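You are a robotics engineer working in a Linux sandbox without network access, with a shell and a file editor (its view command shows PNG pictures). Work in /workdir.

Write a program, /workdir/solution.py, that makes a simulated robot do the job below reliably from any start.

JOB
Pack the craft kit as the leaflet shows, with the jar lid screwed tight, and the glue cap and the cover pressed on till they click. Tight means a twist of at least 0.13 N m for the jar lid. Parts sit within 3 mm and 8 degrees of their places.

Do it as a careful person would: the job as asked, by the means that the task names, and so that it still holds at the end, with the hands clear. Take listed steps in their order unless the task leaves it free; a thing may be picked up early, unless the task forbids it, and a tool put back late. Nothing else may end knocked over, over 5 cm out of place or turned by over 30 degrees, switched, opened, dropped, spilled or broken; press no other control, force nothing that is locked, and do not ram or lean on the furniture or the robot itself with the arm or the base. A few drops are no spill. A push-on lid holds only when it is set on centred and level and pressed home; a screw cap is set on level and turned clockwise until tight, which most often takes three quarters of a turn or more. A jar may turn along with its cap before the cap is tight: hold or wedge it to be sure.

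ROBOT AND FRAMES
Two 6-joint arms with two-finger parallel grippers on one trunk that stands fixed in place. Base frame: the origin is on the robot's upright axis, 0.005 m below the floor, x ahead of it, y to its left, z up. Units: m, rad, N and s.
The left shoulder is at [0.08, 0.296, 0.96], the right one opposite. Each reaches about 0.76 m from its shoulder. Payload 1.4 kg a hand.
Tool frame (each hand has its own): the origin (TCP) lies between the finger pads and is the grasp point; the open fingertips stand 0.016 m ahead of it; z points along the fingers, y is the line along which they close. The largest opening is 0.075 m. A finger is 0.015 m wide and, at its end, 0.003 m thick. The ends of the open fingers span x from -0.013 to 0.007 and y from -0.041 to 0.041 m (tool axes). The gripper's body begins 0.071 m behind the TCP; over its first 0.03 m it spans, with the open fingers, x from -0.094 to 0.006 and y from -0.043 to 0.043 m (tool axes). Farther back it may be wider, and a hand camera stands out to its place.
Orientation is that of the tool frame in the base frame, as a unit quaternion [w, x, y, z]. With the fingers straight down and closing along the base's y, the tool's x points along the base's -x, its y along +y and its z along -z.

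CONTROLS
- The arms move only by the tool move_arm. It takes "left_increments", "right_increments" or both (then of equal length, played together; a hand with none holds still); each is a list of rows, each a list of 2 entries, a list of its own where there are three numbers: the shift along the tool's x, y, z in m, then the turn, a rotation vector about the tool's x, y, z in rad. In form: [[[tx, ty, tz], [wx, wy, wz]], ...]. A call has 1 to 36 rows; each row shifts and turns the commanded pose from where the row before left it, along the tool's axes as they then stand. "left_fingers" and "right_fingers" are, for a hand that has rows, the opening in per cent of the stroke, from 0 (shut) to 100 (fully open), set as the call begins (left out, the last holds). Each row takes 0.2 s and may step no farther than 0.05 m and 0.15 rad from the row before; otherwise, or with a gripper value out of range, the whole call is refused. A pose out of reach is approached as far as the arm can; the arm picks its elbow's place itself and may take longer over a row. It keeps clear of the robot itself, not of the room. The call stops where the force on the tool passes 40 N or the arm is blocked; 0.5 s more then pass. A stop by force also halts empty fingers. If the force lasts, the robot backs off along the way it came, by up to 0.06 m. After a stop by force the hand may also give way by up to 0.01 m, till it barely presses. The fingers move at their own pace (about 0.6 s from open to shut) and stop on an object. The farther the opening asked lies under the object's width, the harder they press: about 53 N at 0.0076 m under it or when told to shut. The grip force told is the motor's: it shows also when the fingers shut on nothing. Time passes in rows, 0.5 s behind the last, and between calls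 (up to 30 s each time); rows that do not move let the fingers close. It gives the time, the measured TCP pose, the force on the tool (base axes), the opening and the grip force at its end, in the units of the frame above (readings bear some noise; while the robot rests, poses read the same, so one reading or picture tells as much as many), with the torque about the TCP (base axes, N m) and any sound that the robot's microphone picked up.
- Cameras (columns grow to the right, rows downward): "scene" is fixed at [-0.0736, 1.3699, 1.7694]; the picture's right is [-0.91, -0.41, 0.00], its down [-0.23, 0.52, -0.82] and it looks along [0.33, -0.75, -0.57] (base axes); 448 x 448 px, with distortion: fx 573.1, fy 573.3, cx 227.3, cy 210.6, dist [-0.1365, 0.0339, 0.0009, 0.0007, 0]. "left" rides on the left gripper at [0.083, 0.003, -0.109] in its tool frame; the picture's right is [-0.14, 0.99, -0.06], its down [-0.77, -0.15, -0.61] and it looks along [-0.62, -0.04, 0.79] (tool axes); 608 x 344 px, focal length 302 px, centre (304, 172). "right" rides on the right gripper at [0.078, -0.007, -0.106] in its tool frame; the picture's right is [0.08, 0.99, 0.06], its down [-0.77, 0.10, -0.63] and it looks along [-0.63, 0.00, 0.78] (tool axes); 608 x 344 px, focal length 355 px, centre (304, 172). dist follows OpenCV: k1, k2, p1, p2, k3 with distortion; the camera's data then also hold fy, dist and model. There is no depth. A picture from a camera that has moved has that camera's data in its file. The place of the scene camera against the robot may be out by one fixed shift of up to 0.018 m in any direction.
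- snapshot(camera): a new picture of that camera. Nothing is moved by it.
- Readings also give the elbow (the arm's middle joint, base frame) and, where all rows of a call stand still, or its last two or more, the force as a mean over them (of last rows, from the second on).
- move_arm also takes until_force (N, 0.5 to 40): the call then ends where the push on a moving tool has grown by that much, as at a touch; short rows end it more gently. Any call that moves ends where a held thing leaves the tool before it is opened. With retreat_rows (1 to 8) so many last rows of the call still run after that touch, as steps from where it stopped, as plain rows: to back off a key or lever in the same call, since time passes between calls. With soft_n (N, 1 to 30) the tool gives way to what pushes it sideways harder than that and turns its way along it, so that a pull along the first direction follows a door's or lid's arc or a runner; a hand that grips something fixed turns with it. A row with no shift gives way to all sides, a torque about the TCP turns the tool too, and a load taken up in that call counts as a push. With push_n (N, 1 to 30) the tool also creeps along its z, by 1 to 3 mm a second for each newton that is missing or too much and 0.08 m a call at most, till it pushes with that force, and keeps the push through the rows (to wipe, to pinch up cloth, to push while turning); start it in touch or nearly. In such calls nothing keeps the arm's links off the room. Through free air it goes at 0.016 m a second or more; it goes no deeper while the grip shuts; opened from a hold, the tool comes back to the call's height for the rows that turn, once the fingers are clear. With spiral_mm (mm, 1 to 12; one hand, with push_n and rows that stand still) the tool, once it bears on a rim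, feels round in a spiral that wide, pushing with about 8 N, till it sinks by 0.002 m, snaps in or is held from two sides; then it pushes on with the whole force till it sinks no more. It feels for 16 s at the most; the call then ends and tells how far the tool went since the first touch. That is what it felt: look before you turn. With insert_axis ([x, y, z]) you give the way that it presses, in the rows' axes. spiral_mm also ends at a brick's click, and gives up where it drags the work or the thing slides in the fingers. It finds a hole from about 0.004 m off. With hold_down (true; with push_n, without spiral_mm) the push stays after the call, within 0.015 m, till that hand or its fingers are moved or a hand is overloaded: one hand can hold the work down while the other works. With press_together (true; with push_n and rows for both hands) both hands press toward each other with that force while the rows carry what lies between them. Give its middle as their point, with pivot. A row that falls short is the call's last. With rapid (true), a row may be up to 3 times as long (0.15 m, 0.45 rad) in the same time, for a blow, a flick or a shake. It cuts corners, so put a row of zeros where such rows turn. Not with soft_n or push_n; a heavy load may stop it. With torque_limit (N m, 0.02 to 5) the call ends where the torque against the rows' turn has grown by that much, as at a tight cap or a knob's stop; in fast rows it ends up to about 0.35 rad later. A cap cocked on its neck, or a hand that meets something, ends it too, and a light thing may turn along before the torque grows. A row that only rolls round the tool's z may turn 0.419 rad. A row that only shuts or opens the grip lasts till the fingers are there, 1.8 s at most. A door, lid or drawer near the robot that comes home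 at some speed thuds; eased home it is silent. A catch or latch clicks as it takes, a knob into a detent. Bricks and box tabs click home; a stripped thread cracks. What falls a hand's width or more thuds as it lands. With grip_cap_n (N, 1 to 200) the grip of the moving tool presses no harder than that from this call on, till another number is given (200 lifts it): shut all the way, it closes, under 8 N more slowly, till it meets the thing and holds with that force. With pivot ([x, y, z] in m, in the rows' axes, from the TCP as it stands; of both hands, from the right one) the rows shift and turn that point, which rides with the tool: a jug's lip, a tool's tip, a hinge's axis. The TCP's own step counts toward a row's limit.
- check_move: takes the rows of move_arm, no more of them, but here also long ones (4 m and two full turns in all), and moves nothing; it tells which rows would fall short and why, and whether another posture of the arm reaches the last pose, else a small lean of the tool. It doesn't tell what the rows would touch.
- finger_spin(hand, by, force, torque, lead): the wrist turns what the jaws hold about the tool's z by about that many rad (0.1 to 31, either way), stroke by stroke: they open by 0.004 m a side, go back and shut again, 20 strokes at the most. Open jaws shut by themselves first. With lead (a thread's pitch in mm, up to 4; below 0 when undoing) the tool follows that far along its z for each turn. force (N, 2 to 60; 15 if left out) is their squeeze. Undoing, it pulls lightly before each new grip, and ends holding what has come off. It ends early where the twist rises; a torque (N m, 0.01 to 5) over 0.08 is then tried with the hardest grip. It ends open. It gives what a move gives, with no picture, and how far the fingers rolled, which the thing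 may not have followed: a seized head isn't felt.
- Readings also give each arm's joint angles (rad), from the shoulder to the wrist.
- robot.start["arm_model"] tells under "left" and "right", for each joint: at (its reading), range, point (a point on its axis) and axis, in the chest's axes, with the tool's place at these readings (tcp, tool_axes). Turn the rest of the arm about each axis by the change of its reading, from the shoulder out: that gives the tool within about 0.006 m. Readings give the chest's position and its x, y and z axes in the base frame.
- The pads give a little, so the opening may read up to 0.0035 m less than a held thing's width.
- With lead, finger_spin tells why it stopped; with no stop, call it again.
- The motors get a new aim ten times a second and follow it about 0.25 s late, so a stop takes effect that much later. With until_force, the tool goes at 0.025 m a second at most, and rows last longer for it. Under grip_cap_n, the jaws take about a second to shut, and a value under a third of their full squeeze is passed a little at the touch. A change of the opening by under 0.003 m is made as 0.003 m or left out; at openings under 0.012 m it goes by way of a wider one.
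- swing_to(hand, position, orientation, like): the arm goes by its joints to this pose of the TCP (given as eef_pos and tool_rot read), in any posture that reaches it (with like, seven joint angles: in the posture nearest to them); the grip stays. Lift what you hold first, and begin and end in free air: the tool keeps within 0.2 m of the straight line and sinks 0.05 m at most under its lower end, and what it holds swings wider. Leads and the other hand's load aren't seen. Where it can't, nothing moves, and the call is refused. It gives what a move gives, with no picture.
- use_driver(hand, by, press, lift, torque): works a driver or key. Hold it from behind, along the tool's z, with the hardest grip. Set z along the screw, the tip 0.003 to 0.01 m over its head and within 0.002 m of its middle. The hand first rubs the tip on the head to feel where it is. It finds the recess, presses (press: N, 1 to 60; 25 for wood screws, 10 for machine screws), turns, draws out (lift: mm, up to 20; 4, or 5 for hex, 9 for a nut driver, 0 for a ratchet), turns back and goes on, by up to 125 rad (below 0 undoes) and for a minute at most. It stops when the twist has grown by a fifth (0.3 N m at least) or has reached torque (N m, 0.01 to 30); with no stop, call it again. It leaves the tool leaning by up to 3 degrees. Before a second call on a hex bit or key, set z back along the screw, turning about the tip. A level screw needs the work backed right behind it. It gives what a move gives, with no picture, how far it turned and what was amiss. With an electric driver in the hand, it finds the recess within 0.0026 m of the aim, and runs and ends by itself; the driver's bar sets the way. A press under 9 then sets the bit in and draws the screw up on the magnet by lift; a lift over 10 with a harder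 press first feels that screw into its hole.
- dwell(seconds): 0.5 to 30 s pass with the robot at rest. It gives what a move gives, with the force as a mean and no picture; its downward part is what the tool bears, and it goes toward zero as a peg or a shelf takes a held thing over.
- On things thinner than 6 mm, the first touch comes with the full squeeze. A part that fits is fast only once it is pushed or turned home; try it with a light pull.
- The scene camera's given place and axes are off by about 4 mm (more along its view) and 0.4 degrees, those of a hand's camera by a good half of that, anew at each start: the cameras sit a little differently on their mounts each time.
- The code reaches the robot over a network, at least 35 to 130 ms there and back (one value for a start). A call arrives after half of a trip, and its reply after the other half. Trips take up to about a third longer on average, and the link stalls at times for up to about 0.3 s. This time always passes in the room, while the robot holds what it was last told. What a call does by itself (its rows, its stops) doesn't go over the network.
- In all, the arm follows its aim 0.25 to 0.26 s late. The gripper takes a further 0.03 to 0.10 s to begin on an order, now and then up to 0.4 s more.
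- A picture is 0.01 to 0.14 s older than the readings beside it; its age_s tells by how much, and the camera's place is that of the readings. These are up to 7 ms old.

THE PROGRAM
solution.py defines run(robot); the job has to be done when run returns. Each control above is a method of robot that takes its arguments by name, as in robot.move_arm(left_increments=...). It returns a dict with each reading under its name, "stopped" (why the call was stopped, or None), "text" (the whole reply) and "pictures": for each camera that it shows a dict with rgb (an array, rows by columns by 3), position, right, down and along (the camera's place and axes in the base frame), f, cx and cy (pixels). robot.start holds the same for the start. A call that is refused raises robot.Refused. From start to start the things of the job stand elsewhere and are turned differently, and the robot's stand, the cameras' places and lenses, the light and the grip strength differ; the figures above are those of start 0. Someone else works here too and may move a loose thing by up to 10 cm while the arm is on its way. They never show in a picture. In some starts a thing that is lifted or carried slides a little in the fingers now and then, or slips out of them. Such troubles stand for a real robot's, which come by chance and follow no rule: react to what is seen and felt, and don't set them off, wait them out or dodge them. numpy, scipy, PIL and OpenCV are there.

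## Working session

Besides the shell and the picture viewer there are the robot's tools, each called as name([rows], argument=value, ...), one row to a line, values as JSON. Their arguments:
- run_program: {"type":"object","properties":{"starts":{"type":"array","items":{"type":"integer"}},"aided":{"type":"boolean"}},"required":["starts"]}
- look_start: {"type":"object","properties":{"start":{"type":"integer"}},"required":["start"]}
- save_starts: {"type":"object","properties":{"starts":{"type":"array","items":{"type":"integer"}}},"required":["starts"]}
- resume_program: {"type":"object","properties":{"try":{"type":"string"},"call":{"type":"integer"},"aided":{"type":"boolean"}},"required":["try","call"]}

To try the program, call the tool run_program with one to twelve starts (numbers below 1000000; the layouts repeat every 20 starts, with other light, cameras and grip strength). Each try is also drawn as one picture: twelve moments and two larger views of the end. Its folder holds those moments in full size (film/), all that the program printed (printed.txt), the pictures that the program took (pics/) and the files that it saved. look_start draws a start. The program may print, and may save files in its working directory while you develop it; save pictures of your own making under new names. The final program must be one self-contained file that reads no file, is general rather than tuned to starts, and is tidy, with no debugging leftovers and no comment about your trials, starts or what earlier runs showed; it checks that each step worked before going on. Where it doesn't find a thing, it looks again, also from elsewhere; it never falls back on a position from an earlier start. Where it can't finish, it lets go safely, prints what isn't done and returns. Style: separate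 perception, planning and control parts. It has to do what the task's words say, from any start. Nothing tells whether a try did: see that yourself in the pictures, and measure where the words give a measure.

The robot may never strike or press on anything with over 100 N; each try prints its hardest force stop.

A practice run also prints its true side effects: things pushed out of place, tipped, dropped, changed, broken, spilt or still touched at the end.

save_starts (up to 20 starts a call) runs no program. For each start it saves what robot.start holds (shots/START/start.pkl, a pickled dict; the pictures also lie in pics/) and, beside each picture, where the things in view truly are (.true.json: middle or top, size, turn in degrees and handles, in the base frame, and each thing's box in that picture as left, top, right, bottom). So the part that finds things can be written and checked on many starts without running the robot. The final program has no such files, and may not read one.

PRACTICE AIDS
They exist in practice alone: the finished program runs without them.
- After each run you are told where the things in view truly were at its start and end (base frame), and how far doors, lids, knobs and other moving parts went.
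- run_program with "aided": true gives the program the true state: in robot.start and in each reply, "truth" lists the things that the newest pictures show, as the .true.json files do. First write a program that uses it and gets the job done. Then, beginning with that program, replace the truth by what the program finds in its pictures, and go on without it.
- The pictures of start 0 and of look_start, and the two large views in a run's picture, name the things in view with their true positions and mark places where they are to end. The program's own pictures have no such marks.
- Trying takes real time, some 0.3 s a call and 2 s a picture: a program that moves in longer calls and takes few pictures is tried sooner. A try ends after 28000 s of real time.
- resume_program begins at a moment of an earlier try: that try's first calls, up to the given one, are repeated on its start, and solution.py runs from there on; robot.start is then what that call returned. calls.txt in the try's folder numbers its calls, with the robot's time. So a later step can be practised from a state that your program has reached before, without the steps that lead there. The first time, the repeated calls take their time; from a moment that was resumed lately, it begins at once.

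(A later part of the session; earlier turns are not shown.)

View /workdir/v/a.png

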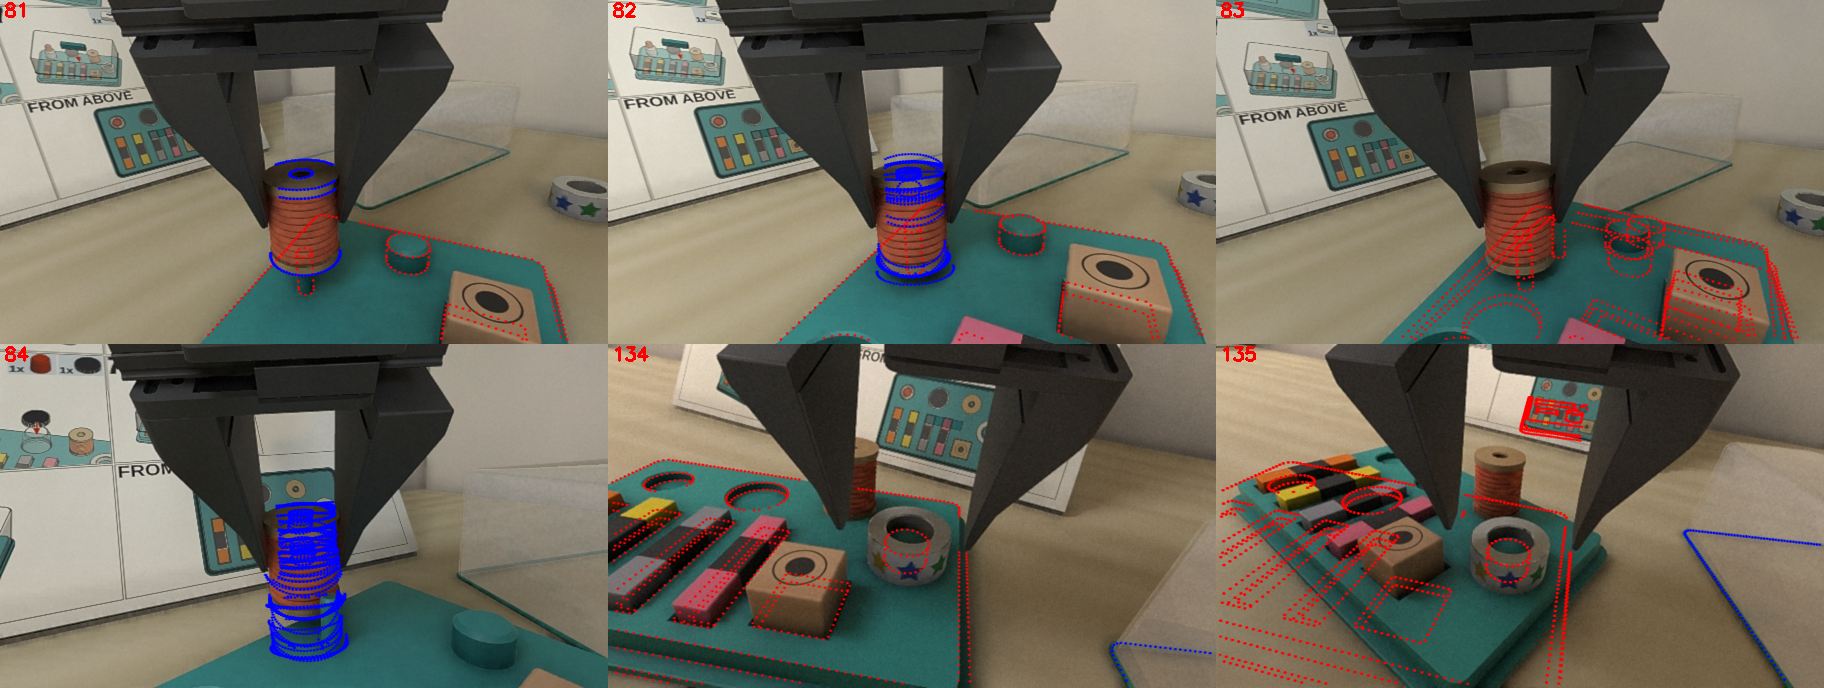

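```bash
cd /workdir && cat src/s4_find.py
```

```text
# Leeway for a part's pose, by where it is: standard deviations of three shifts (m) and three turns (rad).
ON_TABLE = [0.005, 0.005, 0.0012, 0.004, 0.004, 0.1]
ASKEW = [0.005, 0.005, 0.004, 0.08, 0.08, 0.1]
FIRM_IN_HAND = [0.003, 0.0005, 0.003, 0.0001, 0.003, 0.0001]
SLID_IN_HAND = [0.004, 0.0005, 0.004, 0.0001, 0.1, 0.0001]
COVER_SWAY = np.array([0, 0, 0, 0.01, 0, 0.015])
IN_SEAT = [0.001, 0.001, 0.003, 0.06, 0.06, 0.03]
LEVEL_IN_SEAT = [0.0008, 0.0008, 0.0002, 0.002, 0.002, 0.02]

WORK_AREA = np.array([[0.1, -0.7], [0.9, 0.7]])


def table_grid(area, step, z):
    x, y = np.meshgrid(*(np.arange(low, high, step) for low, high in area.T), indexing="ij")
    return np.stack([x, y, z + 0 * x], -1)


def around(place):
    return place[:2] + np.array([[-0.15], [0.15]])


def posed(points, places, yaws):
    """The points of a part, for each of many places and turns."""
    return places[:, None] + points @ turns(2, -yaws)


def facing(view, places):
    away = view.camera[:3, 3] - places
    return np.arctan2(away[:, 1], away[:, 0])


def colour_score(view, patches, size, places, yaws, mask):
    """From 0 to 1 for each place: whether the patches that show have their colours."""
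    score = np.ones(len(places))
    for colour, points in patches:
        pixels = view.pixels(posed(points * size, places, yaws))
        shows = view.within(pixels, mask)
        score *= ((view.likeness(colour, pixels) * shows).sum(1) + 0.06) / (shows.sum(1) + 0.1)
    return score


def best_of(scores, least, count):
    return np.argsort(-scores)[:(scores > least).sum()][:count]


def candidates(view, part, size, table, area, count):
    """The poses on the table at which colours and edges most suggest the part."""
    places = table_grid(area, 0.005 if part is COVER else 0.0025, table).reshape(-1, 3)
    pixels = view.pixels(places + UP * part.patches[0][1][0, 2] * size)
    busy = cv2.dilate((norm(view.edge_field) > 0.15).astype(np.uint8), np.ones((61, 61), np.uint8)) & view.free
    places = places[view.within(pixels, busy) & (norm(places - view.camera[:3, 3]) < 0.7)]
    yaws = facing(view, places)
    steps = np.arange(0, part.period or 0.01, 0.07 if part is COVER else 0.175)
    keep = best_of(colour_score(view, part.patches[:1], size, places, yaws, view.free), 0.4, 300000 // len(steps))
    places, yaws = np.repeat(places[keep], len(steps), 0), np.tile(steps, len(keep)) if part.period else yaws[keep]
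    score = np.ones(len(places))
    for k, patch in enumerate(part.patches[::-1], 1):
        score = score * colour_score(view, [patch], size, places, yaws, view.free)
        keep = best_of(score, 0.15, 40000 if k == len(part.patches) else None)
        places, yaws, score = places[keep], yaws[keep], score[keep]
    marks = part.shape.edges(np.array([0 if part.period else 250, 0, 350.0]))
    marks = marks[::len(marks) // 40 + 1]
    pixels, normals = view.edge_pixels(posed(marks[:, :3] * size, places, yaws), posed(marks[:, 3:6], 0 * places, yaws))
    score = np.sqrt(score) * (sample(view.edge_field, pixels) * doubled(normals)).sum(2).mean(1)
    poses = []
    while len(poses) < count and score.max(initial=0) > 0.05:
        best = score.argmax()
        poses.append(upright(*places[best], yaws[best]))
        score[norm(places - places[best]) < 0.006] = 0
    return poses


class Sighting(Fit):
    """A fit of a part, scored by its edges and its colours."""

    def __init__(self, view, part, size, guess, leeway=ON_TABLE, hidden_by=(), search=0, axes=np.eye(3), group=None):
        leeway = np.r_[leeway[:5], leeway[5] if part.period else 1e-3]
        super().__init__(view, group or part.shape, size, guess, leeway, hidden_by, search, axes=axes)
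        place, eye = self.pose[None, :3, 3], apply(inverse(self.pose), view.camera[:3, 3]) / size
        turn = rot(UP * (0 if part.period else facing(view, place)[0] - yaw_of(self.pose)))
        neighbours = Group(group.members[1:] if group else [])
        base_shows_through = group and part in (ROLL, JAR)
        patches = [(colour, points[neighbours.shows(points @ turn.T, eye)] @ (self.pose[:3, :3] @ turn).T)
                   for colour, points in part.patches[:1 if base_shows_through else None]]
        self.colours = colour_score(view, patches, size, place, np.zeros(1), self.mask)[0]
        self.score = self.quality * self.colours**0.3


def base_candidates(view, size, table):
    """Poses at which the base would cover the most teal and the least of anything else."""
    cell = 0.005
    places = table_grid(WORK_AREA, cell, table + 0.012)
    pixels = view.pixels(places)
    evidence = ((2 * view.likeness("teal", pixels) - 1) * view.within(pixels, view.free)).astype(np.float32)
    offsets, found = table_grid(np.array([[-30, -30], [30.5, 30.5]]) * cell, cell, 0) / size, []
    for yaw in np.arange(0, np.pi, 0.087):
        x, y, _ = np.moveaxis(offsets @ rot(UP * yaw), -1, 0)
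        distance = outline_distance(x, y, *BASE.shape.outline)
        score = cv2.filter2D(evidence, -1, (distance < 0) * 1.0)
        score -= cv2.filter2D(np.maximum(evidence, 0), -1, (distance > 3) * 1.0)
        found.append((score.max() / (distance < 0).sum(), *places.reshape(-1, 3)[score.argmax(), :2], yaw))
    share, x, y, yaw = max(found)
    return share, [upright(x, y, table, yaw + flip) for flip in (0, np.pi)]


class Scene:
    """Where everything is believed to be."""

    SEEN = 0.42

    def __init__(self):
        self.calibration = Calibration()
        self.loose = {}
        self.seated = {}
        self.fast = set()
        self.lost = {}
        self.held, self.in_hand = None, None
        self.base_found = False

    @property
    def size(self):
        return self.calibration.size

    def seat(self, part, base=None):
        return (self.calibration.base if base is None else base) @ frame(self.place(part) * self.size)

    def place(self, part):
        """Where the part sits in the base, or is to; cap and lid go where their bottle and jar were seen."""
        under = self.seated.get(CARRIER.get(part), part.seat)
        return self.seated.get(part, np.r_[under[:2], part.seat[2]])

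    def in_kit(self, part):
        """The part's shape among what is seated. The base counts the edges of the seated parts as its own."""
        others = [other for other in (BASE, *self.seated) if other not in (part, COVER)]
        return Group([(part.shape, np.zeros(3), 1)] +
                     [(other.shape, self.place(other) - self.place(part), 3 * (part is BASE)) for other in others])

    def poses(self):
        return {BASE: self.calibration.base, **{part: self.seat(part) for part in self.seated}, **self.loose}

    def stance(self, part):
        """The way in which the part lies about, if it does."""
        return next((stance for stance in part.stances if stance in self.loose), None)

    def missing(self):
        return [part for part in PARTS if not self.stance(part) and part not in self.seated]

    def undone(self):
        return [part for part in PARTS if part not in (self.fast if part in FASTENED else self.seated)]

    def unseat(self, part, pose):
        self.loose[part] = pose
        self.seated.pop(part, None)

    def leave(self, part, pose):
        """Notes that the part is let go at this pose."""
        if part.righted and tilt_of(pose) > np.pi / 4:
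            middle = apply(pose, UP * part.shape.height * self.size / 2)
            part, pose = part.righted, pose @ part.righted.shape.laid_over(self.size)
            pose = upright(*middle[:2], self.calibration.table, yaw_of(pose))
        self.loose[part] = pose

    def lose(self, part, pose):
        """Notes that the part has gone from about this pose."""
        self.lost[part.stances[0]] = np.r_[pose[:2, 3], self.calibration.table]
        self.loose.pop(part, None)
        self.seated.pop(part, None)
        self.fast.discard(part)
        self.held = None if part is self.held else self.held
        self.base_found &= part is not BASE

    def hull(self, part, pose):
        return apply(pose, part.shape.hull * self.size)

    def in_front(self, view, part, pose):
        """Hulls of the opaque things that may hide this one."""
        reach = norm((pose - view.camera)[:2, 3]) + (0.15 if part in (BASE, COVER) else -0.015)
        poses = self.loose if part is BASE or part in self.seated else self.poses()
        poses = {other: at for other, at in poses.items() if norm((at - view.camera)[:2, 3]) < reach}
        if self.held:
            poses[self.held] = view.tool @ self.in_hand
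        elif COVER in self.seated:
            poses[COVER] = self.seat(COVER)
        hulls = [apply(at, HANDLE_HULL * self.size) if other is COVER else self.hull(other, at)
                 for other, at in poses.items() if other not in (part, BASE)]
        return [hull for hull in hulls if apply(inverse(view.camera), hull)[:, 2].min() > 0.01]

    def on_base(self, pose):
        return outline_distance(*apply(inverse(self.calibration.base), pose[:3, 3])[:2] / self.size,
                                *BASE.shape.outline) < 0

    def flat(self, pose):
        """Whether a part at this pose stands on the bare table."""
        return tilt_of(pose) < 0.035 and pose[2, 3] < self.calibration.table + 0.012 and not self.on_base(pose)

    def settled(self, pose):
        return upright(*pose[:2, 3], self.calibration.table, yaw_of(pose)) if self.flat(pose) else pose

    def sight(self, view, part, pose, search, hidden_by=()):
        leeway = np.multiply(ON_TABLE if self.flat(pose) else ASKEW, [1, 1, 1 + 2 * (part is COVER), 1, 1, 1])
        return Sighting(view, part, self.size, pose, leeway, hidden_by, search)

    def find_base(self, views):
        """Finds the base with no idea of where it is, and calibrates the arms on it."""
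        calibration, shape, wide = self.calibration, self.in_kit(BASE), [0.02] * 3 + [0.06] * 3
        leads = [(*base_candidates(calibration.place(view), self.size, calibration.table), view) for view in views]
        fits = [Fit(view, shape, self.size, pose, wide, search=16, spread=5)
                for _, poses, view in sorted(leads, key=lambda lead: -lead[0])[:5] for pose in poses]
        fits = [Fit(fit.view, shape, self.size, fit.pose, wide, search=6) for fit in fits]
        best = max(fits, key=lambda fit: fit.quality * min(fit.share / 0.6, 1))
        if best.quality < 0.58 or best.share < 0.4:
            return
        calibration.loosen_base(0.1, best.pose)
        self.base_found = calibration.see_base(best.view, best)
        for *_, view in sorted(leads, key=lambda lead: -lead[0]):
            if view is not best.view:
                fit = Fit(calibration.place(view), shape, self.size, calibration.base, wide, search=56, spread=5)
                fit = Fit(view, shape, self.size, fit.pose, wide, search=6)
                if fit.share > 0.3 and fit.quality > 0.85 * best.quality:
                    calibration.see_base(view, fit)

    def find_parts(self, views, parts, area=WORK_AREA):
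        """Looks for these parts or stances; each part gets the free place and stance that the views agree on most."""
        claims = []
        for part in parts:
            self.loose.pop(part, None)
        for part in parts:
            leads = [self.sight(view, part, pose, 10 * (part is COVER))
                     for view in views for pose in self._guesses(view, part, area)]
            leads = [s for s in leads if s.score > self.SEEN and s.share > 0.4]
            leads.sort(key=lambda s: -s.score * s.share)
            for _ in range(6):
                if not leads:
                    break
                pose = self.settled(leads[0].pose)
                leads = [s for s in leads if norm((s.pose - pose)[:2, 3]) > 0.008]
                checks = [self.sight(view, part, pose, 6) for view in views]
                doubt = 0.37 if part.righted else 0.35
                claims.append((sum(max(s.score - doubt, -0.15) * s.share**2 for s in checks), part, pose))
        for evidence, part, pose in sorted(claims, key=lambda claim: -claim[0]):
            if evidence > 0.05 and not self.stance(part) and not self._taken(part, pose):
                self.loose[part] = pose

    def _guesses(self, view, part, area):
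        """Likely poses on the table; for a part that has been lost, also on the base and askew in its seat."""
        table = self.calibration.table
        poses = [pose for pose in candidates(view, part, self.size, table, area, 3) if not self.on_base(pose)]
        if part.stances[0] in self.lost:
            raised = candidates(view, part, self.size, table + 15 * self.size, area, 3)
            if part is COVER:
                return poses + [Fit(view, HANDLE, self.size, pose, [0.03] * 3 + [0.2] * 3, search=10).pose
                                for pose in raised]
            poses += filter(self.on_base, raised)
        if part in self.lost:
            poses += [shifted(self.seat(part), UP * part.entry * self.size * share) for share in (0, 0.5, 1)]
        return poses

    def _taken(self, part, pose):
        """Whether another part stands at this pose."""
        return part is not COVER and any(
            outline_distance(*apply(inverse(at), pose[:3, 3])[:2] / self.size, *other.shape.outline) < 2
            for other, at in self.poses().items() if other not in (BASE, CARRIER.get(part)))

    def observe_base(self, view):
        """Follows the base and returns its pose as it appears in this view, or None if it doesn't."""
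        calibration, leeway = self.calibration, [0.01, 0.01, 0.003, 0.007, 0.007, 0.04]
        shape = self.in_kit(BASE)
        hidden_by = self.in_front(calibration.place(view), BASE, calibration.base)
        fit = Fit(view, shape, self.size, calibration.base, leeway, hidden_by, search=16)
        if fit.count < (60 if self.held and fit.quality > 0.65 else 120):
            return None
        hazy = self.held is COVER or COVER in self.seated
        if fit.quality < (0.45 if hazy else 0.55):
            elsewhere = min(base_candidates(view, self.size, calibration.table)[1],
                            key=lambda pose: norm(twist_between(pose, calibration.base)))
            fits = [fit] + [Fit(view, shape, self.size, pose, leeway, hidden_by, search=30, spread=5)
                            for pose in (calibration.base, elsewhere)]
            margins = [fit.quality - (0.43 - 0.06 * hazy if norm((fit.pose - calibration.base)[:3, 3]) < 0.015 else
                                      0.6 if fit.count > 250 else 1) for fit in fits]
            fit, self.base_found = fits[np.argmax(margins)], max(margins) > 0
            if not self.base_found:
                return None
        self.base_found, seen = True, inverse(view.camera) @ fit.pose
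        if not calibration.see_base(view, fit, gate=25):
            calibration.loosen_base(0.02, fit.pose)
            calibration.see_base(view, fit)
        return calibration.place(view).camera @ frame(seen[:3, 3] * self.size / fit.size, seen[:3, :3])

    def _sight_held(self, view, guess, leeway, search, group=None, part=None):
        closing = view.tool[:3, 1]
        ahead = unit(np.cross(closing, UP))
        axes = np.c_[ahead, closing, np.cross(ahead, closing)]
        leeway = leeway + COVER_SWAY * (self.held is COVER)
        return Sighting(view, part or self.held, self.size, guess, leeway, (), search, axes, group)

    def observe_grip(self, view, part, pose, grasp):
        """Measures how a part that hasn't been lifted yet sits in the shut fingers."""
        self.loose.pop(part, None)
        self.held = part
        play = twist_between(inverse(grasp), inverse(view.tool) @ pose) * [1, 0, 1, 0, 1, 0]
        self.in_hand = nudged(inverse(grasp), play)
        sighting = self._sight_held(view, view.tool @ self.in_hand, FIRM_IN_HAND, 20)
        for _ in range(2):
            sighting = self._sight_held(view, sighting.pose, FIRM_IN_HAND, 0)
        if sighting.quality > self.SEEN:
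            self.in_hand = inverse(view.tool) @ sighting.pose

    def observe_held(self, view, sunk=False):
        """Follows the part, which may have slid in the fingers; returns whether it was seen there."""
        guess = view.tool @ self.in_hand
        turned, group = turned_like(self.held, guess, self.seat(self.held)), self.in_kit(self.held) if sunk else None
        sight = functools.partial(self._sight_held, view, group=group)
        best, slid = sight(turned, FIRM_IN_HAND, 0), sight(turned, SLID_IN_HAND, 14)
        if best.quality < max(0.7, slid.quality - 0.04) or slid.departure() > 1.5:
            pads = view.tool @ frame(PAD)
            slides = [shifted(pads @ frame(axes=turns(1, pitch)) @ inverse(pads) @ turned, -UP * drop)
                      for drop in (0, 0.007, 0.014, 0.021)[:1 if sunk else 4] for pitch in (0, -0.18, 0.18, -0.4, 0.4)]
            slid = max((sight(pose, SLID_IN_HAND, 14) for pose in slides),
                       key=lambda s: s.support - 0.3 * norm(twist_between(turned, s.pose)[3:]))
            slid = sight(slid.pose, SLID_IN_HAND, 0)
            unturned = sight(frame(slid.pose[:3, 3], turned[:3, :3]), FIRM_IN_HAND, 0)
            off_colour = slid.colours < 0.2 * best.colours
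            merits = [s.support + bonus - 10 * max(norm((s.pose @ inverse(turned) @ pads - pads)[:2, 3]) - 0.005, 0)
                      for s, bonus in ((best, 0.035), (unturned, 0.022), (slid, -0.08 * off_colour))]
            best = (best, unturned, slid)[np.argmax(merits)]
        if best.quality > self.SEEN:
            self.in_hand = inverse(view.tool) @ best.pose @ inverse(turned) @ guess
        return best.quality > self.SEEN

    def fingertips_over(self, view, part):
        """How far over the foot of the upright part between them the fingertips are."""
        guesses = [level(view.tool @ frame((PAD[0], 0, TIP + height))) for height in np.arange(-0.024, 0.007, 0.006)]
        best = max((self._sight_held(view, guess, FIRM_IN_HAND, 8, part=part) for guess in guesses),
                   key=lambda s: s.support)
        return (inverse(view.tool) @ best.pose)[2, 3] - TIP

    def observe_seated(self, view, part, base):
        """Whether the part is seen in its seat; None if this view can't tell."""
        seat, group = base @ frame(part.seat * self.size), self.in_kit(part)
        hidden_by = self.in_front(view, part, seat)
        free = Sighting(view, part, self.size, seat, IN_SEAT, hidden_by, 12, group=group)
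        if free.share < 0.4 or free.count < 25:
            return None
        flush = Sighting(view, part, self.size, seat, LEVEL_IN_SEAT, hidden_by, group=group)
        off = inverse(seat) @ free.pose
        highest = apply(off, part.shape.rim * self.size)[:, 2].max() - 0.0035 * (part is LID and part not in self.fast)
        askew = norm(off[:2, 3]) > 0.0028 or off[2, 3] < -0.0035 or highest > 0.0033 or tilt_of(off) > 0.13
        close = norm((seat - view.camera)[:3, 3]) < 0.22 and part not in FASTENED
        if askew and close and free.quality > max(flush.quality + 0.035, 0.65):
            self.unseat(part, free.pose)
            return False
        best = flush if askew else free
        if best.quality < max(free.quality - 0.05, self.SEEN) or best.score < (0.14 if best.quality > 0.65 else 0.22):
            return False
        if best.score < 0.33:
            return None
        if part not in FASTENED:
            off = inverse(seat) @ flush.pose
            self.seated[part] = part.seat + np.r_[np.clip(off[:2, 3] / self.size, -0.8, 0.8), 0]
        return True

    def _overlooked(self, part, pose):
        """Whether the part was missed at this place before and turned out to be there, so that it shows faintly."""
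        return part.stances[0] in self.lost and norm((self.lost[part.stances[0]] - pose[:3, 3])[:2]) < 0.008

    def _gapes(self, fit):
        """Whether this fit of the lid is close and steep enough to show its mouth, and does."""
        eye = (fit.view.camera - fit.pose)[:3, 3]
        mouth = Fit(fit.view, LID_MOUTH, self.size, fit.pose, [0.0003] * 3 + [0.001] * 3, spread=1.5)
        return fit.share > 0.9 and norm(eye) < 0.2 and unit(eye)[2] > 0.45 and mouth.quality > 0.55

    def observe_loose(self, view):
        """Follows the loose parts, looks round for those that are gone, and returns the poses of the ones seen."""
        seen, gone = {}, []
        for part, pose in list(self.loose.items()):
            distance = norm(apply(pose, UP * part.shape.height * self.size) - view.camera[:3, 3])
            if distance >= 0.45:
                continue
            fit = self.sight(view, part, pose, 5 // max(distance, 0.14), self.in_front(view, part, pose))
            if part is COVER:
                absent = fit.count > 25 and fit.quality < 0.25
            else:
                absent = fit.share > 0.6 and fit.score < 0.25 and fit.quality < self.SEEN and distance < 0.35
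            enough = 0.33 if self._overlooked(part, pose) else 0.51
            if (fit.share > 0.3 or fit.count > 60) and (fit.score > self.SEEN or fit.quality > enough):
                if part is LID and part in self.lost and self._gapes(fit):
                    del self.loose[part]
                    part = part.stances[-1]
                self.loose[part] = self.settled(fit.pose)
                seen[part] = level(fit.pose) if self.flat(fit.pose) else fit.pose
            elif absent:
                self.lose(part, pose)
                gone.append(part)
        for part in gone:
            self.find_parts([view], [part], around(self.lost[part.stances[0]]))
        return seen | {part: self.loose[part] for part in gone if part in self.loose}
```

```bash
cd /workdir && sed -n 950,957p runs/059_start259/log.txt | cut -c1-150; cat dev/data.py | head -50; cat src/s3_calib.py
```

```text
  #367 move r n2 t547.7 [412.7 -38.1 790.2] F [ 3.4  0.9 -0.8] Mz 0.02 o 0.0556  
  #368 move r n8 t550.0 [405.6 -40.9 811.9] F [ 0.5  0.3 -1.9] Mz -0.01 o 0.0556  
  #369 pic 135
    fit 135 base q0.28 c1.00 sh0.65 n779 [ 1.6  0.2  3.8  0.3  0.  -3.5]
    fit 135 base q0.28 c1.00 sh0.65 n783 [ 1.8  0.3  3.7  0.3 -0.  -3.5]
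    fit 135 base q0.65 c1.00 sh0.49 n471 [10.1  5.9  1.9  0.2  0.2  0.6]
    fit 135 cover q0.87 c0.22 sh0.24 n99 [ 0.8  0.5  0.8 -0.  -0.1 -0. ]
MOVE @369 glue cap relay left lean0 w17 cost7.1 [240.6 428.9] [375. 300.] cpu100
# views of aided runs with the true poses of the parts (through the base fit)
from models import *
TN={STAMP:'stamp block',SPOOL:'yarn spool',ROLL:'sticker roll',BOTTLE:'glue bottle',JAR:'glitter jar',CAP:'bottle cap',LID:'jar lid',COVER:'kit cover',BASE:'kit base'}
ALL=[s for p in PARTS+[BASE] for s in p.stances]; N={p.name:p for p in ALL}
def fits(d):
    F=[]; f=open(d+'/fits.pkl','rb')
    try:
        while 1: F.append(pickle.load(f))
    except EOFError: return F
def scene_of(st):
    sc=Scene(); C=sc.calibration
    C.state,C.covariance,C.mounts=st['state'].copy(),st['cov'].copy(),st['mounts']; sc.loose={N[n]:x for n,x in st['loose'].items()}; sc.seated={N[n]:x for n,x in st['seated'].items()}
    sc.base_found=True; sc.fast={N[n] for n in st['fast']}; sc.held=N.get(st['held']); sc.in_hand=st['in_hand']; return sc
def raw(d,i): return pickle.load(open(f'{d}/v{i:03d}.pkl','rb'))
@functools.cache
def tints(d):
    C=Calibration(); C.see_table([get(d,i,False)[0] for i in survey_ids(d)]); return C.table_colours
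def survey_ids(d):
    k=next(i for i in range(1,8) if raw(d,i)['st'][raw(d,i)['cam']+'_opening']<0.02); return range(k,k+16)
def get(d,i,tint=True):
    s=raw(d,i); s['pic']['rgb']=cv2.imdecode(s['pic']['rgb'],1); v=View(s['pic'],s['st'],s['cam']); v.rgb=s['pic']['rgb']; v.id=i; v.truth=s['truth']
    sc=scene_of(s['state']); sc.calibration.table_colours=tints(d) if tint else {}; sc.calibration.place(v); return v,sc
def true_in_base(v,part,near):
    b=[t for t in v.truth if t['name']=='kit base']; ts=[t for t in v.truth if t['name']==TN.get(part,'chalk pastel')]
    if not b or not ts: return None,None
    b=b[0]; B=upright(*b['centre'][:2],(b['foot_top_z'][0]+b['centre'][2]-b['size'][2]/2)/2,np.radians(b['yaw']))
    P=[(inverse(B)@upright(*t['centre'][:2],(t['centre'][2]+sum(t['foot_top_z']))/3-t['size'][2]/2,np.radians(t['yaw'])),t) for t in ts]
    return min(P,key=lambda p:norm((p[0]-near)[:3,3]))
def rundirs(*pats): return [d for p in pats for d in sorted(glob.glob(f'/workdir/runs/{p}*'))]
class Calibration:
    """Kalman filter over the arms' errors, the kit's scale and the base's pose, fed with sightings of the base."""

    ARM = {"left": slice(0, 12), "right": slice(12, 24)}  # joint offsets, sag per lever, camera turn
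    TRUNK, BASE, SCALE = slice(24, 30), slice(30, 34), 34
    CHEST = frame((0, 0, 0.96))
    PLAY = np.diag(np.square([0.001, 0.0012, 0.001, 0.003, 0.003, 0.003]))

    def __init__(self):
        arm = [0] * 6 + [0.01, 0.01, 0.05] + [0] * 3
        arm_spread = [0.012] * 3 + [0.04, 0.03, 0.03] + [0.015, 0.015, 0.05] + [0.003] * 3
        self.state = np.array(2 * arm + [0, 0, 0, 0, -0.01, 0] + [0.5, 0, 0.74, 0] + [0.97])
        self.covariance = np.diag(np.square(2 * arm_spread + [0.01, 0.004, 0.003, 0.006, 0.01, 0.003] +
                                            [1, 1, 0.015, 3] + [0.03]))
        self.mounts, self.table_colours = {}, {}

    @property
    def base(self):
        return upright(*self.state[self.BASE])

    @property
    def table(self):
        return self.state[self.BASE][2]

    @property
    def size(self):
        """Metres per nominal millimetre of the kit."""
        return self.state[self.SCALE] * MM

    def _trunk(self, state):
        return nudged(self.CHEST, state[self.TRUNK]) @ inverse(self.CHEST)

    def _joint_errors(self, hand, joints, state):
        arm = state[self.ARM[hand]]
        tool, chain = forward(hand, joints)
        middle = tool[..., :3, 3] + tool[..., :3, :3] @ [-0.03, 0, -0.12]
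        levers = ((middle[..., None, :] - chain[..., :3, :]) * turns(2, joints[..., 0])[..., None, :, 0]).sum(-1)
        return arm[:6] + (levers * arm[6:9]) @ np.eye(6)[1:4]

    def tool_at(self, hand, joints, state=None):
        """Where the tool truly is at these joint readings."""
        state = self.state if state is None else state
        return self._trunk(state) @ forward(hand, joints + self._joint_errors(hand, joints, state))[0]

    def joints_for(self, hand, poses):
        """The joint readings at which the tool truly is at these poses."""
        joints = backward(hand, inverse(self._trunk(self.state)) @ poses)
        readings = joints - self._joint_errors(hand, joints - self.state[self.ARM[hand]][:6], self.state)
        readings[..., 2] *= joints[..., 2] > 0
        return readings

    def _rig(self, view, state):
        mount = frame(axes=rot(state[self.ARM[view.hand]][9:])) @ self.mounts.get(view.hand, view.given_mount)
        return self.tool_at(view.hand, view.joints, state), mount

    def place(self, view):
        view.place(*self._rig(view, self.state))
        view.table_colour = self.table_colours.get(view.hand)
        return view

    def see_table(self, views):
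        """Measures each camera's colour cast on the table in front of the robot."""
        points = spots(np.linspace(0.28, 0.65, 40), np.linspace(-0.4, 0.4, 80), self.table)
        for hand in HANDS:
            colours = [sample(view.image, pixels)[view.within(pixels, view.free)]
                       for view in views if view.hand == hand for pixels in [view.pixels(points)]]
            self.table_colours[hand] = np.median(np.vstack(colours), 0)

    def see_fingers(self, views):
        """Measures where a hand's camera sits against the open fingertips; returns whether they were made out."""
        fingers, fits = Shape(disc(1), 0, 1.0), []
        for side in (-1, 1):
            fingers.lines(*((np.array(FINGERTIP) + [0, views[0].opening / 2 / MM, 0]) * [1, side, 1]))
        for view in views:
            view.place(np.eye(4), view.given_mount)
            view.free[:] = 1
            for depth in np.linspace(-0.008, 0.008, 5):
                guess = frame(depth * view.camera[:3, 2])
                fit = Fit(view, fingers, MM, guess, [0.003] * 3 + [1e-5] * 3, search=20)
                fits.append(Fit(view, fingers, MM, fit.pose, [0.003] * 3 + [1e-5] * 3))
        best = max(fits, key=lambda fit: fit.quality)
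        self.mounts[best.view.hand] = inverse(best.pose) @ best.view.given_mount
        return best.quality > 0.74

    def loosen_base(self, spread, pose=None):
        """Allows for the base having moved by about this much, to the pose if one is given."""
        index = self.BASE.start + np.array([0, 1, 3])
        if pose is not None:
            self.state[index] = pose[0, 3], pose[1, 3], yaw_of(pose)
        self.covariance[index, index] += np.square([spread, spread, 8 * spread])

    def see_base(self, view, fit, gate=60):
        """Takes a sighting in, unless it is at odds with what is known."""
        seen = inverse(view.camera) @ fit.pose

        def miss(state):
            tool, mount = self._rig(view, state)
            scaled = frame(seen[:3, 3] * state[self.SCALE] * MM / fit.size, seen[:3, :3])
            return twist_between(upright(*state[self.BASE]), tool @ mount @ scaled)

        lever = np.eye(6)
        lever[:3, 3:] = np.cross(np.eye(3), fit.pose[:3, 3] - view.camera[:3, 3]).T
        noise, state = fit.covariance + lever @ self.PLAY @ lever.T, self.state
        for _ in range(2):
            here = miss(state)
            slope = np.array([miss(state + step) - here for step in 1e-4 * np.eye(len(state))]).T / 1e-4
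            surprise = -here - slope @ (self.state - state)
            weight = np.linalg.inv(slope @ self.covariance @ slope.T + noise)
            gain = self.covariance @ slope.T @ weight
            state = self.state + gain @ surprise
        if surprise @ weight @ surprise > gate:
            return False
        covariance = self.covariance - gain @ slope @ self.covariance
        self.state, self.covariance = state, (covariance + covariance.T) / 2
        return True
```

```bash
cd /workdir && grep -n "^MOVE\|SETBACK" runs/059_start254/log.txt | head -20 | cut -c1-140; dev/ctx 059_start254 '150,365' 'xxx' | grep -v "^ #.*uf" | cut -c1-150
```

```text
41:MOVE @39 glue cap relay left lean0 w17 cost0.9 [364.9 105.7] [375. 275.] cpu42
81:MOVE @57 base slide right lean21 w22.6 cost0.1 [517.2  63.1] [397.2  43.1] cpu44
108:MOVE @71 base slide right lean0 w22.6 cost0.0 [407.4  40.8] [407.4  40.8] cpu45
127:MOVE @81 orange chalk relay left lean44 w66 cost2.6 [695.1 118.5] [525. 125.] cpu48
206:MOVE @99 orange chalk seat left lean7 w15 cost0.1 [529.4 122.7] [353.  117.1] cpu51
362:SETBACK the orange chalk doesn't go in
400:MOVE @176 base slide right lean0 w22.6 cost0.0 [411.7  34.3] [411.7  54.3] cpu56
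423:MOVE @188 orange chalk seat left lean7 w15 cost0.7 [529.8 125.7] [358.7 130.5] cpu58
499:MOVE @212 yellow chalk seat right lean14 w15 cost0.2 [ 484.  -148.7] [369.   99.4] cpu60
507:SETBACK the yellow chalk isn't where it was
521:MOVE @221 yellow chalk seat right lean14 w15 cost0.2 [ 538.4 -122.1] [369.5  99.8] cpu62
735:SETBACK the yellow chalk doesn't go in
772:MOVE @297 yellow chalk seat right lean14 w15 cost0.8 [ 538.5 -122.6] [373.1 102.4] cpu69
976:SETBACK the yellow chalk doesn't go in
1014:MOVE @369 yellow chalk seat right lean14 w66 cost1.0 [ 539.6 -122.8] [377.5 104.3] cpu75
1122:MOVE @390 grey chalk seat left lean27 w66 cost1.8 [659.1 274.6] [385.7  74.1] cpu78
1131:SETBACK the grey chalk has moved
1134:MOVE @398 grey chalk relay left lean34 w66 cost3.0 [669.5 281.5] [425. 250.] cpu79
1197:MOVE @420 grey chalk seat left lean0 w15 cost0.3 [429.8 248.8] [387.   74.4] cpu80
1274:MOVE @438 pink chalk seat left lean14 w15 cost1.0 [433.  343.1] [395.6  42.6] cpu82
 #93 move l n13 t170.4 [521.9 111. 792.9] F [-1.1 0.2 1.5] Mz -0.02 o 0.0641 
 #96 move l n7 t175.4 [525.3 108.1 768.3] F [-3.5 2.3 3.6] Mz 0.0 o 0.0641 
 #97 move l n2 t176.8 [525.6 109. 767.6] F [-3. 1.2 2.6] Mz 0.01 o 0.075 
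 #98 move l n8 t179.0 [511.9 108.8 787.2] F [ 3.6 -1.3 -0.8] Mz -0.02 o 0.075 
MOVE @99 orange chalk seat left lean7 w15 cost0.1 [529.4 122.7] [353. 117.1] cpu51
 #100 move l n19 t184.4 [533.4 115.3 791.3] F [ 0.7 -0.4 1.5] Mz -0.01 o 0.03 
 #102 move l n2 t185.8 [534.2 115.9 780.7] F [-5.1 2.8 0.8] Mz 0.01 o 0.03 
 #107 move l n3 t192.6 [533.3 114.4 767.3] F [ 6.8 -2.9 1.3] Mz -0.02 o 0.014 {'grip_cap_n': 25} 
 #109 move l n2 t194.1 [534.6 113.5 769. ] F [-4.4 0.9 1. ] Mz -0.01 o 0.03 
 #113 move l n3 t199.8 [533. 112.3 768.4] F [-4.7 2.6 -0.2] Mz 0.02 o 0.014 {'grip_cap_n': 25} 
 #115 move l n8 t202.2 [534.6 112.8 794. ] F [-1.7 0.8 -1. ] Mz 0.05 o 0.014 
 #117 move l n20 t207.1 [353. 101.8 802.7] F [ 0.7 -0.5 1. ] Mz -0.02 o 0.014 
 gauge [-1.9 -0.6 26.4 0.3 0.4 0.2] TRUE [ 0.2 -2.9] z[27.2 42.2] tilt1 yaw181.0
 gauge [-1.3 -0.9 10.1 0.1 0.1 0. ] TRUE [ 0.5 -2. ] z[10.2 25.2] tilt0 yaw180.0
 gauge [ 1. 0.2 10.2 -0.1 0.1 -0.2] TRUE [0.2 0.2] z[11.2 26.2] tilt0 yaw180.0
 gauge [0.4 0.7 9.5 0.1 0. 0.3] TRUE [-0.7 0.5] z[10.2 25.2] tilt0 yaw181.0
 #129 move l n8 t218.8 [354. 101.8 777.4] F [-0.2 0.8 12. ] Mz 0.0 o 0.014 
 gaugeS [-0.5 -0.4 2.7 0.1 -0.1 -0.1] TRUE [ 0.9 -1. ] z[ 3.2 18.2] tilt0 yaw180.0
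 #131 move l n5 t220.7 [354.5 100.7 778.5] F [-0.7 2.2 5. ] Mz 0.01 o 0.014 
 #132 move l n5 t222.4 [355.6 99.2 779. ] F [1.4 1.4 1.8] Mz 0.0 o 0.014 
 #133 move l n5 t224.1 [358.8 97.6 790. ] F [ 1. -1.2 -1.9] Mz 0.06 o 0.014 
 gauge [ 1.7 -3.1 13.1 -1.2 -0.4 -0.1] TRUE [3.7 1.2] z[13.2 28.2] tilt1 yaw180.0
 gauge [ 0.1 0.5 9.8 0. -0.1 -0.1] TRUE [-0.7 0.5] z[10.2 25.2] tilt0 yaw180.0
 #139 move l n8 t230.0 [355.3 98.9 777.5] F [-0.5 1.3 10.5] Mz 0.02 o 0.014 
 gaugeS [-0.7 -0.5 2.8 -0. 0.1 0.2] TRUE [ 0.9 -1. ] z[ 3.2 18.2] tilt0 yaw180.0
 #141 move l n5 t231.9 [356.2 98.2 778.6] F [-1.6 1.8 1.4] Mz 0.0 o 0.014 
 #142 move l n5 t233.5 [359.2 96.8 788. ] F [ 0.7 -0.4 -2.9] Mz 0.02 o 0.014 
 gauge [ 1.9 -1.4 11.5 -0.5 -0.2 0. ] TRUE [2.7 1.5] z[11.2 27.2] tilt1 yaw180.0
 gauge [ 1.4 -0.3 10.3 -0.1 -0. 0.1] TRUE [1.5 0.9] z[10.2 25.2] tilt0 yaw180.0
 #148 move l n9 t239.7 [358.4 99.6 777.4] F [-0.4 0.4 14.3] Mz -0.01 o 0.014 
 gaugeS [ 0.2 -0.1 2.8 -0.3 0.1 -0.1] TRUE [0.5 1.2] z[ 3.2 18.2] tilt0 yaw180.0
 #150 move l n5 t241.6 [359.5 97.1 779. ] F [-1.4 -0.2 0.5] Mz 0.02 o 0.014 
 #151 move l n5 t243.2 [359.1 96.9 778.9] F [ 1.3 -0.8 4.3] Mz -0.04 o 0.014 
 #152 move l n5 t244.8 [362.5 95.7 788.6] F [ 0.7 -0.1 -0.2] Mz 0.04 o 0.014 
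 gauge [ 2.9 -1.7 12.2 -0.8 -0.4 0.3] TRUE [2.4 3.7] z[12.2 27.2] tilt1 yaw180.0
 gauge [-0.4 -0.9 10.5 0. -0.1 0.1] TRUE [0.2 0.2] z[10.2 26.2] tilt0 yaw180.0
 gauge [-2. -0.6 8.9 -0. -0. -0.1] TRUE [-0.1 -0.7] z[ 9.2 24.2] tilt0 yaw180.0
 #161 move l n8 t253.6 [358.2 95.9 777.6] F [ 0.2 1. 10.5] Mz 0.05 o 0.014 
 gaugeS [-0.7 -0.5 2.8 0.1 -0. -0.2] TRUE [ 1.2 -0.1] z[ 3.2 18.2] tilt0 yaw180.0
 #163 move l n5 t255.6 [358.7 95.4 778.3] F [0.5 1.1 5.6] Mz -0.03 o 0.014 
 #164 move l n5 t257.2 [360.3 93.6 779.1] F [0.1 0.6 0.4] Mz -0.01 o 0.014 
 #165 move l n5 t258.8 [360.1 93.8 778.9] F [ 0.9 -0.5 4. ] Mz -0.02 o 0.014 
 #166 move l n5 t260.4 [361.2 94.1 789.9] F [ 0.1 -0.1 -1.9] Mz 0.03 o 0.014 
SETBACK the orange chalk doesn't go in
 #167 move l n7 t262.4 [362.2 93.6 820.2] F [-0.4 -0.5 -2.8] Mz 0.04 o 0.014 
 #168 move l n19 t266.9 [532.5 115. 790.9] F [-0.3 0.5 0.5] Mz 0.01 o 0.014 
```

```bash
cd /workdir && grep -n "Hold(\|entry\|^class\|^CHALK\|^[A-Z_]* = Part" src/s1b_kit.py | cut -c1-150; dev/ctx 059_start254 '206,240' 'orange' | cut -c1-130;  dev/ctx 059_start254 '423,1122' 'xxx' | grep "gaugeS\|DONE\|MOVE" | cut -c1-130
```

```text
11:class Hold(NamedTuple):
22:class Part:
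27:    squeeze: the grip force for it. entry: how far over its seat it begins to engage.
30:    def __init__(self, name, shape, period, seat, holds, patches, squeeze=25, entry=7):
32:        self.seat, self.squeeze, self.entry = np.array(seat, float), squeeze, entry
36:class Fallen(Part):
41:        holds = [Hold(max(shape.height / 2 - 9, 2.5), part.holds[0].width, side * np.pi / 2) for side in (-1, 1)]
58:                [Hold(8.3, 15), Hold(8.3, 66, np.pi / 2, handicap=0.6), Hold(7.5, 15, at=(0, 20), handicap=2)],
63:CHALKS = [chalk(colour, -92 + 33 * i) for i, colour in enumerate(("orange", "yellow", "grey", "pink"))]
64:STAMP = Part("stamp",
67:             np.pi / 2, (45, -40, 10), [Hold(10.5, 30)],
69:SPOOL = Part("spool",
73:             0, (40, 41, 17), [Hold(16, 34)],
74:             [("yarn", ring(16, 22, 0.8)), ("pale wood", ring(11, 42)), ("not black", ring(16, 22, 0.8))], entry=24)
75:ROLL = Part("sticker roll",
77:            0, (84, -1, 17), [Hold(4.5, 42)],
78:            [("white", ring(16.5, 20)), ("shade", ring(4, 20))], entry=12)
79:BOTTLE = Part("glue bottle",
84:              0, (-85, 40, 10), [Hold(17, 26), Hold(31, 26, handicap=4)],
86:JAR = Part("glitter jar",
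89:           0, (-22, 40, 10), [Hold(14, 36), Hold(24, 36, handicap=4)],
91:CAP = Part("glue cap",
93:           0, (-85, 40, 54.6), [Hold(5, 17)],
95:            ("not red", np.vstack([spots([0], (-16, 16), 10), (-15, 0, 20), (15, 0, 0)]))], entry=16)
96:LID = Part("jar lid",
98:           0, (-22, 40, 45), [Hold(2.5, 37)],
99:           [("black", ring(13, 11)), ("not black", ring(29, 5))], entry=8.5)
102:COVER = Part("cover",
106:             [Hold(85, 16, np.pi / 2), Hold(85, 70, handicap=0.7), Hold(85, 16, np.pi / 2, (-16, 0), 4)],
108:              ("not teal", spots((-50, 0, 50), (-30, 30), 92))], squeeze=45, entry=12.5)
142:BASE = Part("base", base_shape(), 2 * np.pi, (0, 0, 0),
143:            [Hold(20, 22.6, None, (84, -1))] + [Hold(11.5, 16.4, 0, (x, -26), 0.2, 13) for x in (-9.5, -75.5)], [], 45)
144:BY_THE_ROLL = Hold(21.5, 42, None, (84, -1))  # for the base, once the roll covers its hub
MOVE @99 orange chalk seat left lean7 w15 cost0.1 [529.4 122.7] [353. 117.1] cpu51
 #100 move l n19 t184.4 [533.4 115.3 791.3] F [ 0.7 -0.4 1.5] Mz -0.01 o 0.03 
 fit 39 orange chalk q0.73 c0.95 sh1.00 n205 [-0.4 -0.3 -0.2 -0. -0. 0.1]
 #102 move l n2 t185.8 [534.2 115.9 780.7] F [-5.1 2.8 0.8] Mz 0.01 o 0.03 
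 fit 40 orange chalk q0.71 c0.94 sh1.00 n239 [ 0.4 0.4 -0.1 0. -0.2 0. ]
 #104 move l n7 t188.2 [532.9 114.6 767.4] F [-2.1 0.8 -1. ] Mz -0.01 o 0.03 uf 
 #105 move l n3 t189.4 [537.1 113.4 769.8] F [ 0.9 -0.6 1.3] Mz 0.05 o 0.03 uf 
 #106 move l n3 t190.6 [534. 114.2 767.7] F [-2.3 1.3 0.5] Mz -0.02 o 0.03 uf 
 #107 move l n3 t192.6 [533.3 114.4 767.3] F [ 6.8 -2.9 1.3] Mz -0.02 o 0.014 {'grip_cap_n': 25} 
 fit 41 orange chalk q0.74 c0.79 sh0.44 n101 [ 0.1 -1.6 0.9 -0. -0. 0. ]
 fit 41 orange chalk q0.74 c0.79 sh0.44 n101 [ 0. -0. -0. -0. -0. 0.]
 #109 move l n2 t194.1 [534.6 113.5 769. ] F [-4.4 0.9 1. ] Mz -0.01 o 0.03 
 #110 move l n3 t195.3 [532.5 112.7 767.1] F [ 0.7 0.7 -1.7] Mz 0.0 o 0.03 uf 
 #111 move l n3 t196.5 [534.3 111.3 770.3] F [ 0.2 -0.1 1.4] Mz 0.02 o 0.03 uf 
 #112 move l n3 t197.8 [532.9 113.2 769. ] F [ 1. -1.3 1. ] Mz 0.01 o 0.03 uf 
 #113 move l n3 t199.8 [533. 112.3 768.4] F [-4.7 2.6 -0.2] Mz 0.02 o 0.014 {'grip_cap_n': 25} 
 fit 42 orange chalk q0.73 c0.74 sh0.44 n101 [ 0.1 -1.2 2. -0.1 -0. 0. ]
 fit 42 orange chalk q0.73 c0.73 sh0.45 n101 [-0. -0. -0. -0. -0. 0.]
 #115 move l n8 t202.2 [534.6 112.8 794. ] F [-1.7 0.8 -1. ] Mz 0.05 o 0.014 
 fit 43 orange chalk q0.70 c0.76 sh0.44 n101 [-0. -0.1 -0.1 -0.1 -0. 0. ]
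 fit 43 orange chalk q0.70 c0.76 sh0.44 n101 [-0. -0.3 -0.4 -0.4 -0. 0. ]
 #117 move l n20 t207.1 [353. 101.8 802.7] F [ 0.7 -0.5 1. ] Mz -0.02 o 0.014 
 fit 44 orange chalk q0.74 c0.15 sh0.45 n100 [-0.3 0. 0.5 -0. 0.1 0. ]
MOVE @188 orange chalk seat left lean7 w15 cost0.7 [529.8 125.7] [358.7 130.5] cpu58
 gaugeS [ 0.1 -0.2 0.3 0.2 0.2 0.1] TRUE [0.5 1.2] z[ 0.2 15.2] tilt0 yaw180.0
 DONE orange chalk TRUE [0.2 0.2] z[ 0.2 15.2] tilt0 yaw180.0
MOVE @212 yellow chalk seat right lean14 w15 cost0.2 [ 484. -148.7] [369. 99.4] cpu60
MOVE @221 yellow chalk seat right lean14 w15 cost0.2 [ 538.4 -122.1] [369.5 99.8] cpu62
 gaugeS [ 1.9 1.1 3.7 2.1 -5.5 0.2] TRUE [0. 2.4] z[ 0.2 22.2] tilt6 yaw0.0
 gaugeS [-0.4 0.6 2.7 0.1 -0.1 -0.1] TRUE [-0.3 1.4] z[ 2.2 17.2] tilt0 yaw-1.0
 gaugeS [-0.1 -0.4 2.8 0.2 0.1 0.1] TRUE [0.1 0.4] z[ 2.2 17.2] tilt0 yaw0.0
 gaugeS [-0.8 0.2 3.1 0.3 -0.3 -0.2] TRUE [-0.8 0.7] z[ 2.2 18.2] tilt1 yaw0.0
MOVE @297 yellow chalk seat right lean14 w15 cost0.8 [ 538.5 -122.6] [373.1 102.4] cpu69
 gaugeS [-0.2 -0.4 2.5 0. -0.2 -0. ] TRUE [0.1 0.4] z[ 2.2 17.2] tilt0 yaw0.0
 gaugeS [-0.3 -0.6 2.7 0.1 -0.4 0.1] TRUE [0.9 0.3] z[ 2.2 17.2] tilt1 yaw1.0
 gaugeS [ 2.5 0.6 3.9 1.6 -5.6 0.3] TRUE [0.4 2.5] z[ 0.2 22.2] tilt6 yaw0.0
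 gaugeS [-0.6 -0.4 2.5 0.3 -0.4 -0.2] TRUE [-0.1 0.6] z[ 2.2 18.2] tilt1 yaw0.0
MOVE @369 yellow chalk seat right lean14 w66 cost1.0 [ 539.6 -122.8] [377.5 104.3] cpu75
 gaugeS [0.2 1.2 1.4 2.9 0.8 0.1] TRUE [0.2 1.6] z[ 1.2 17.2] tilt5 yaw180.0
 DONE yellow chalk TRUE [-0.1 0.6] z[ 0.2 15.2] tilt0 yaw180.0
MOVE @390 grey chalk seat left lean27 w66 cost1.8 [659.1 274.6] [385.7 74.1] cpu78
```

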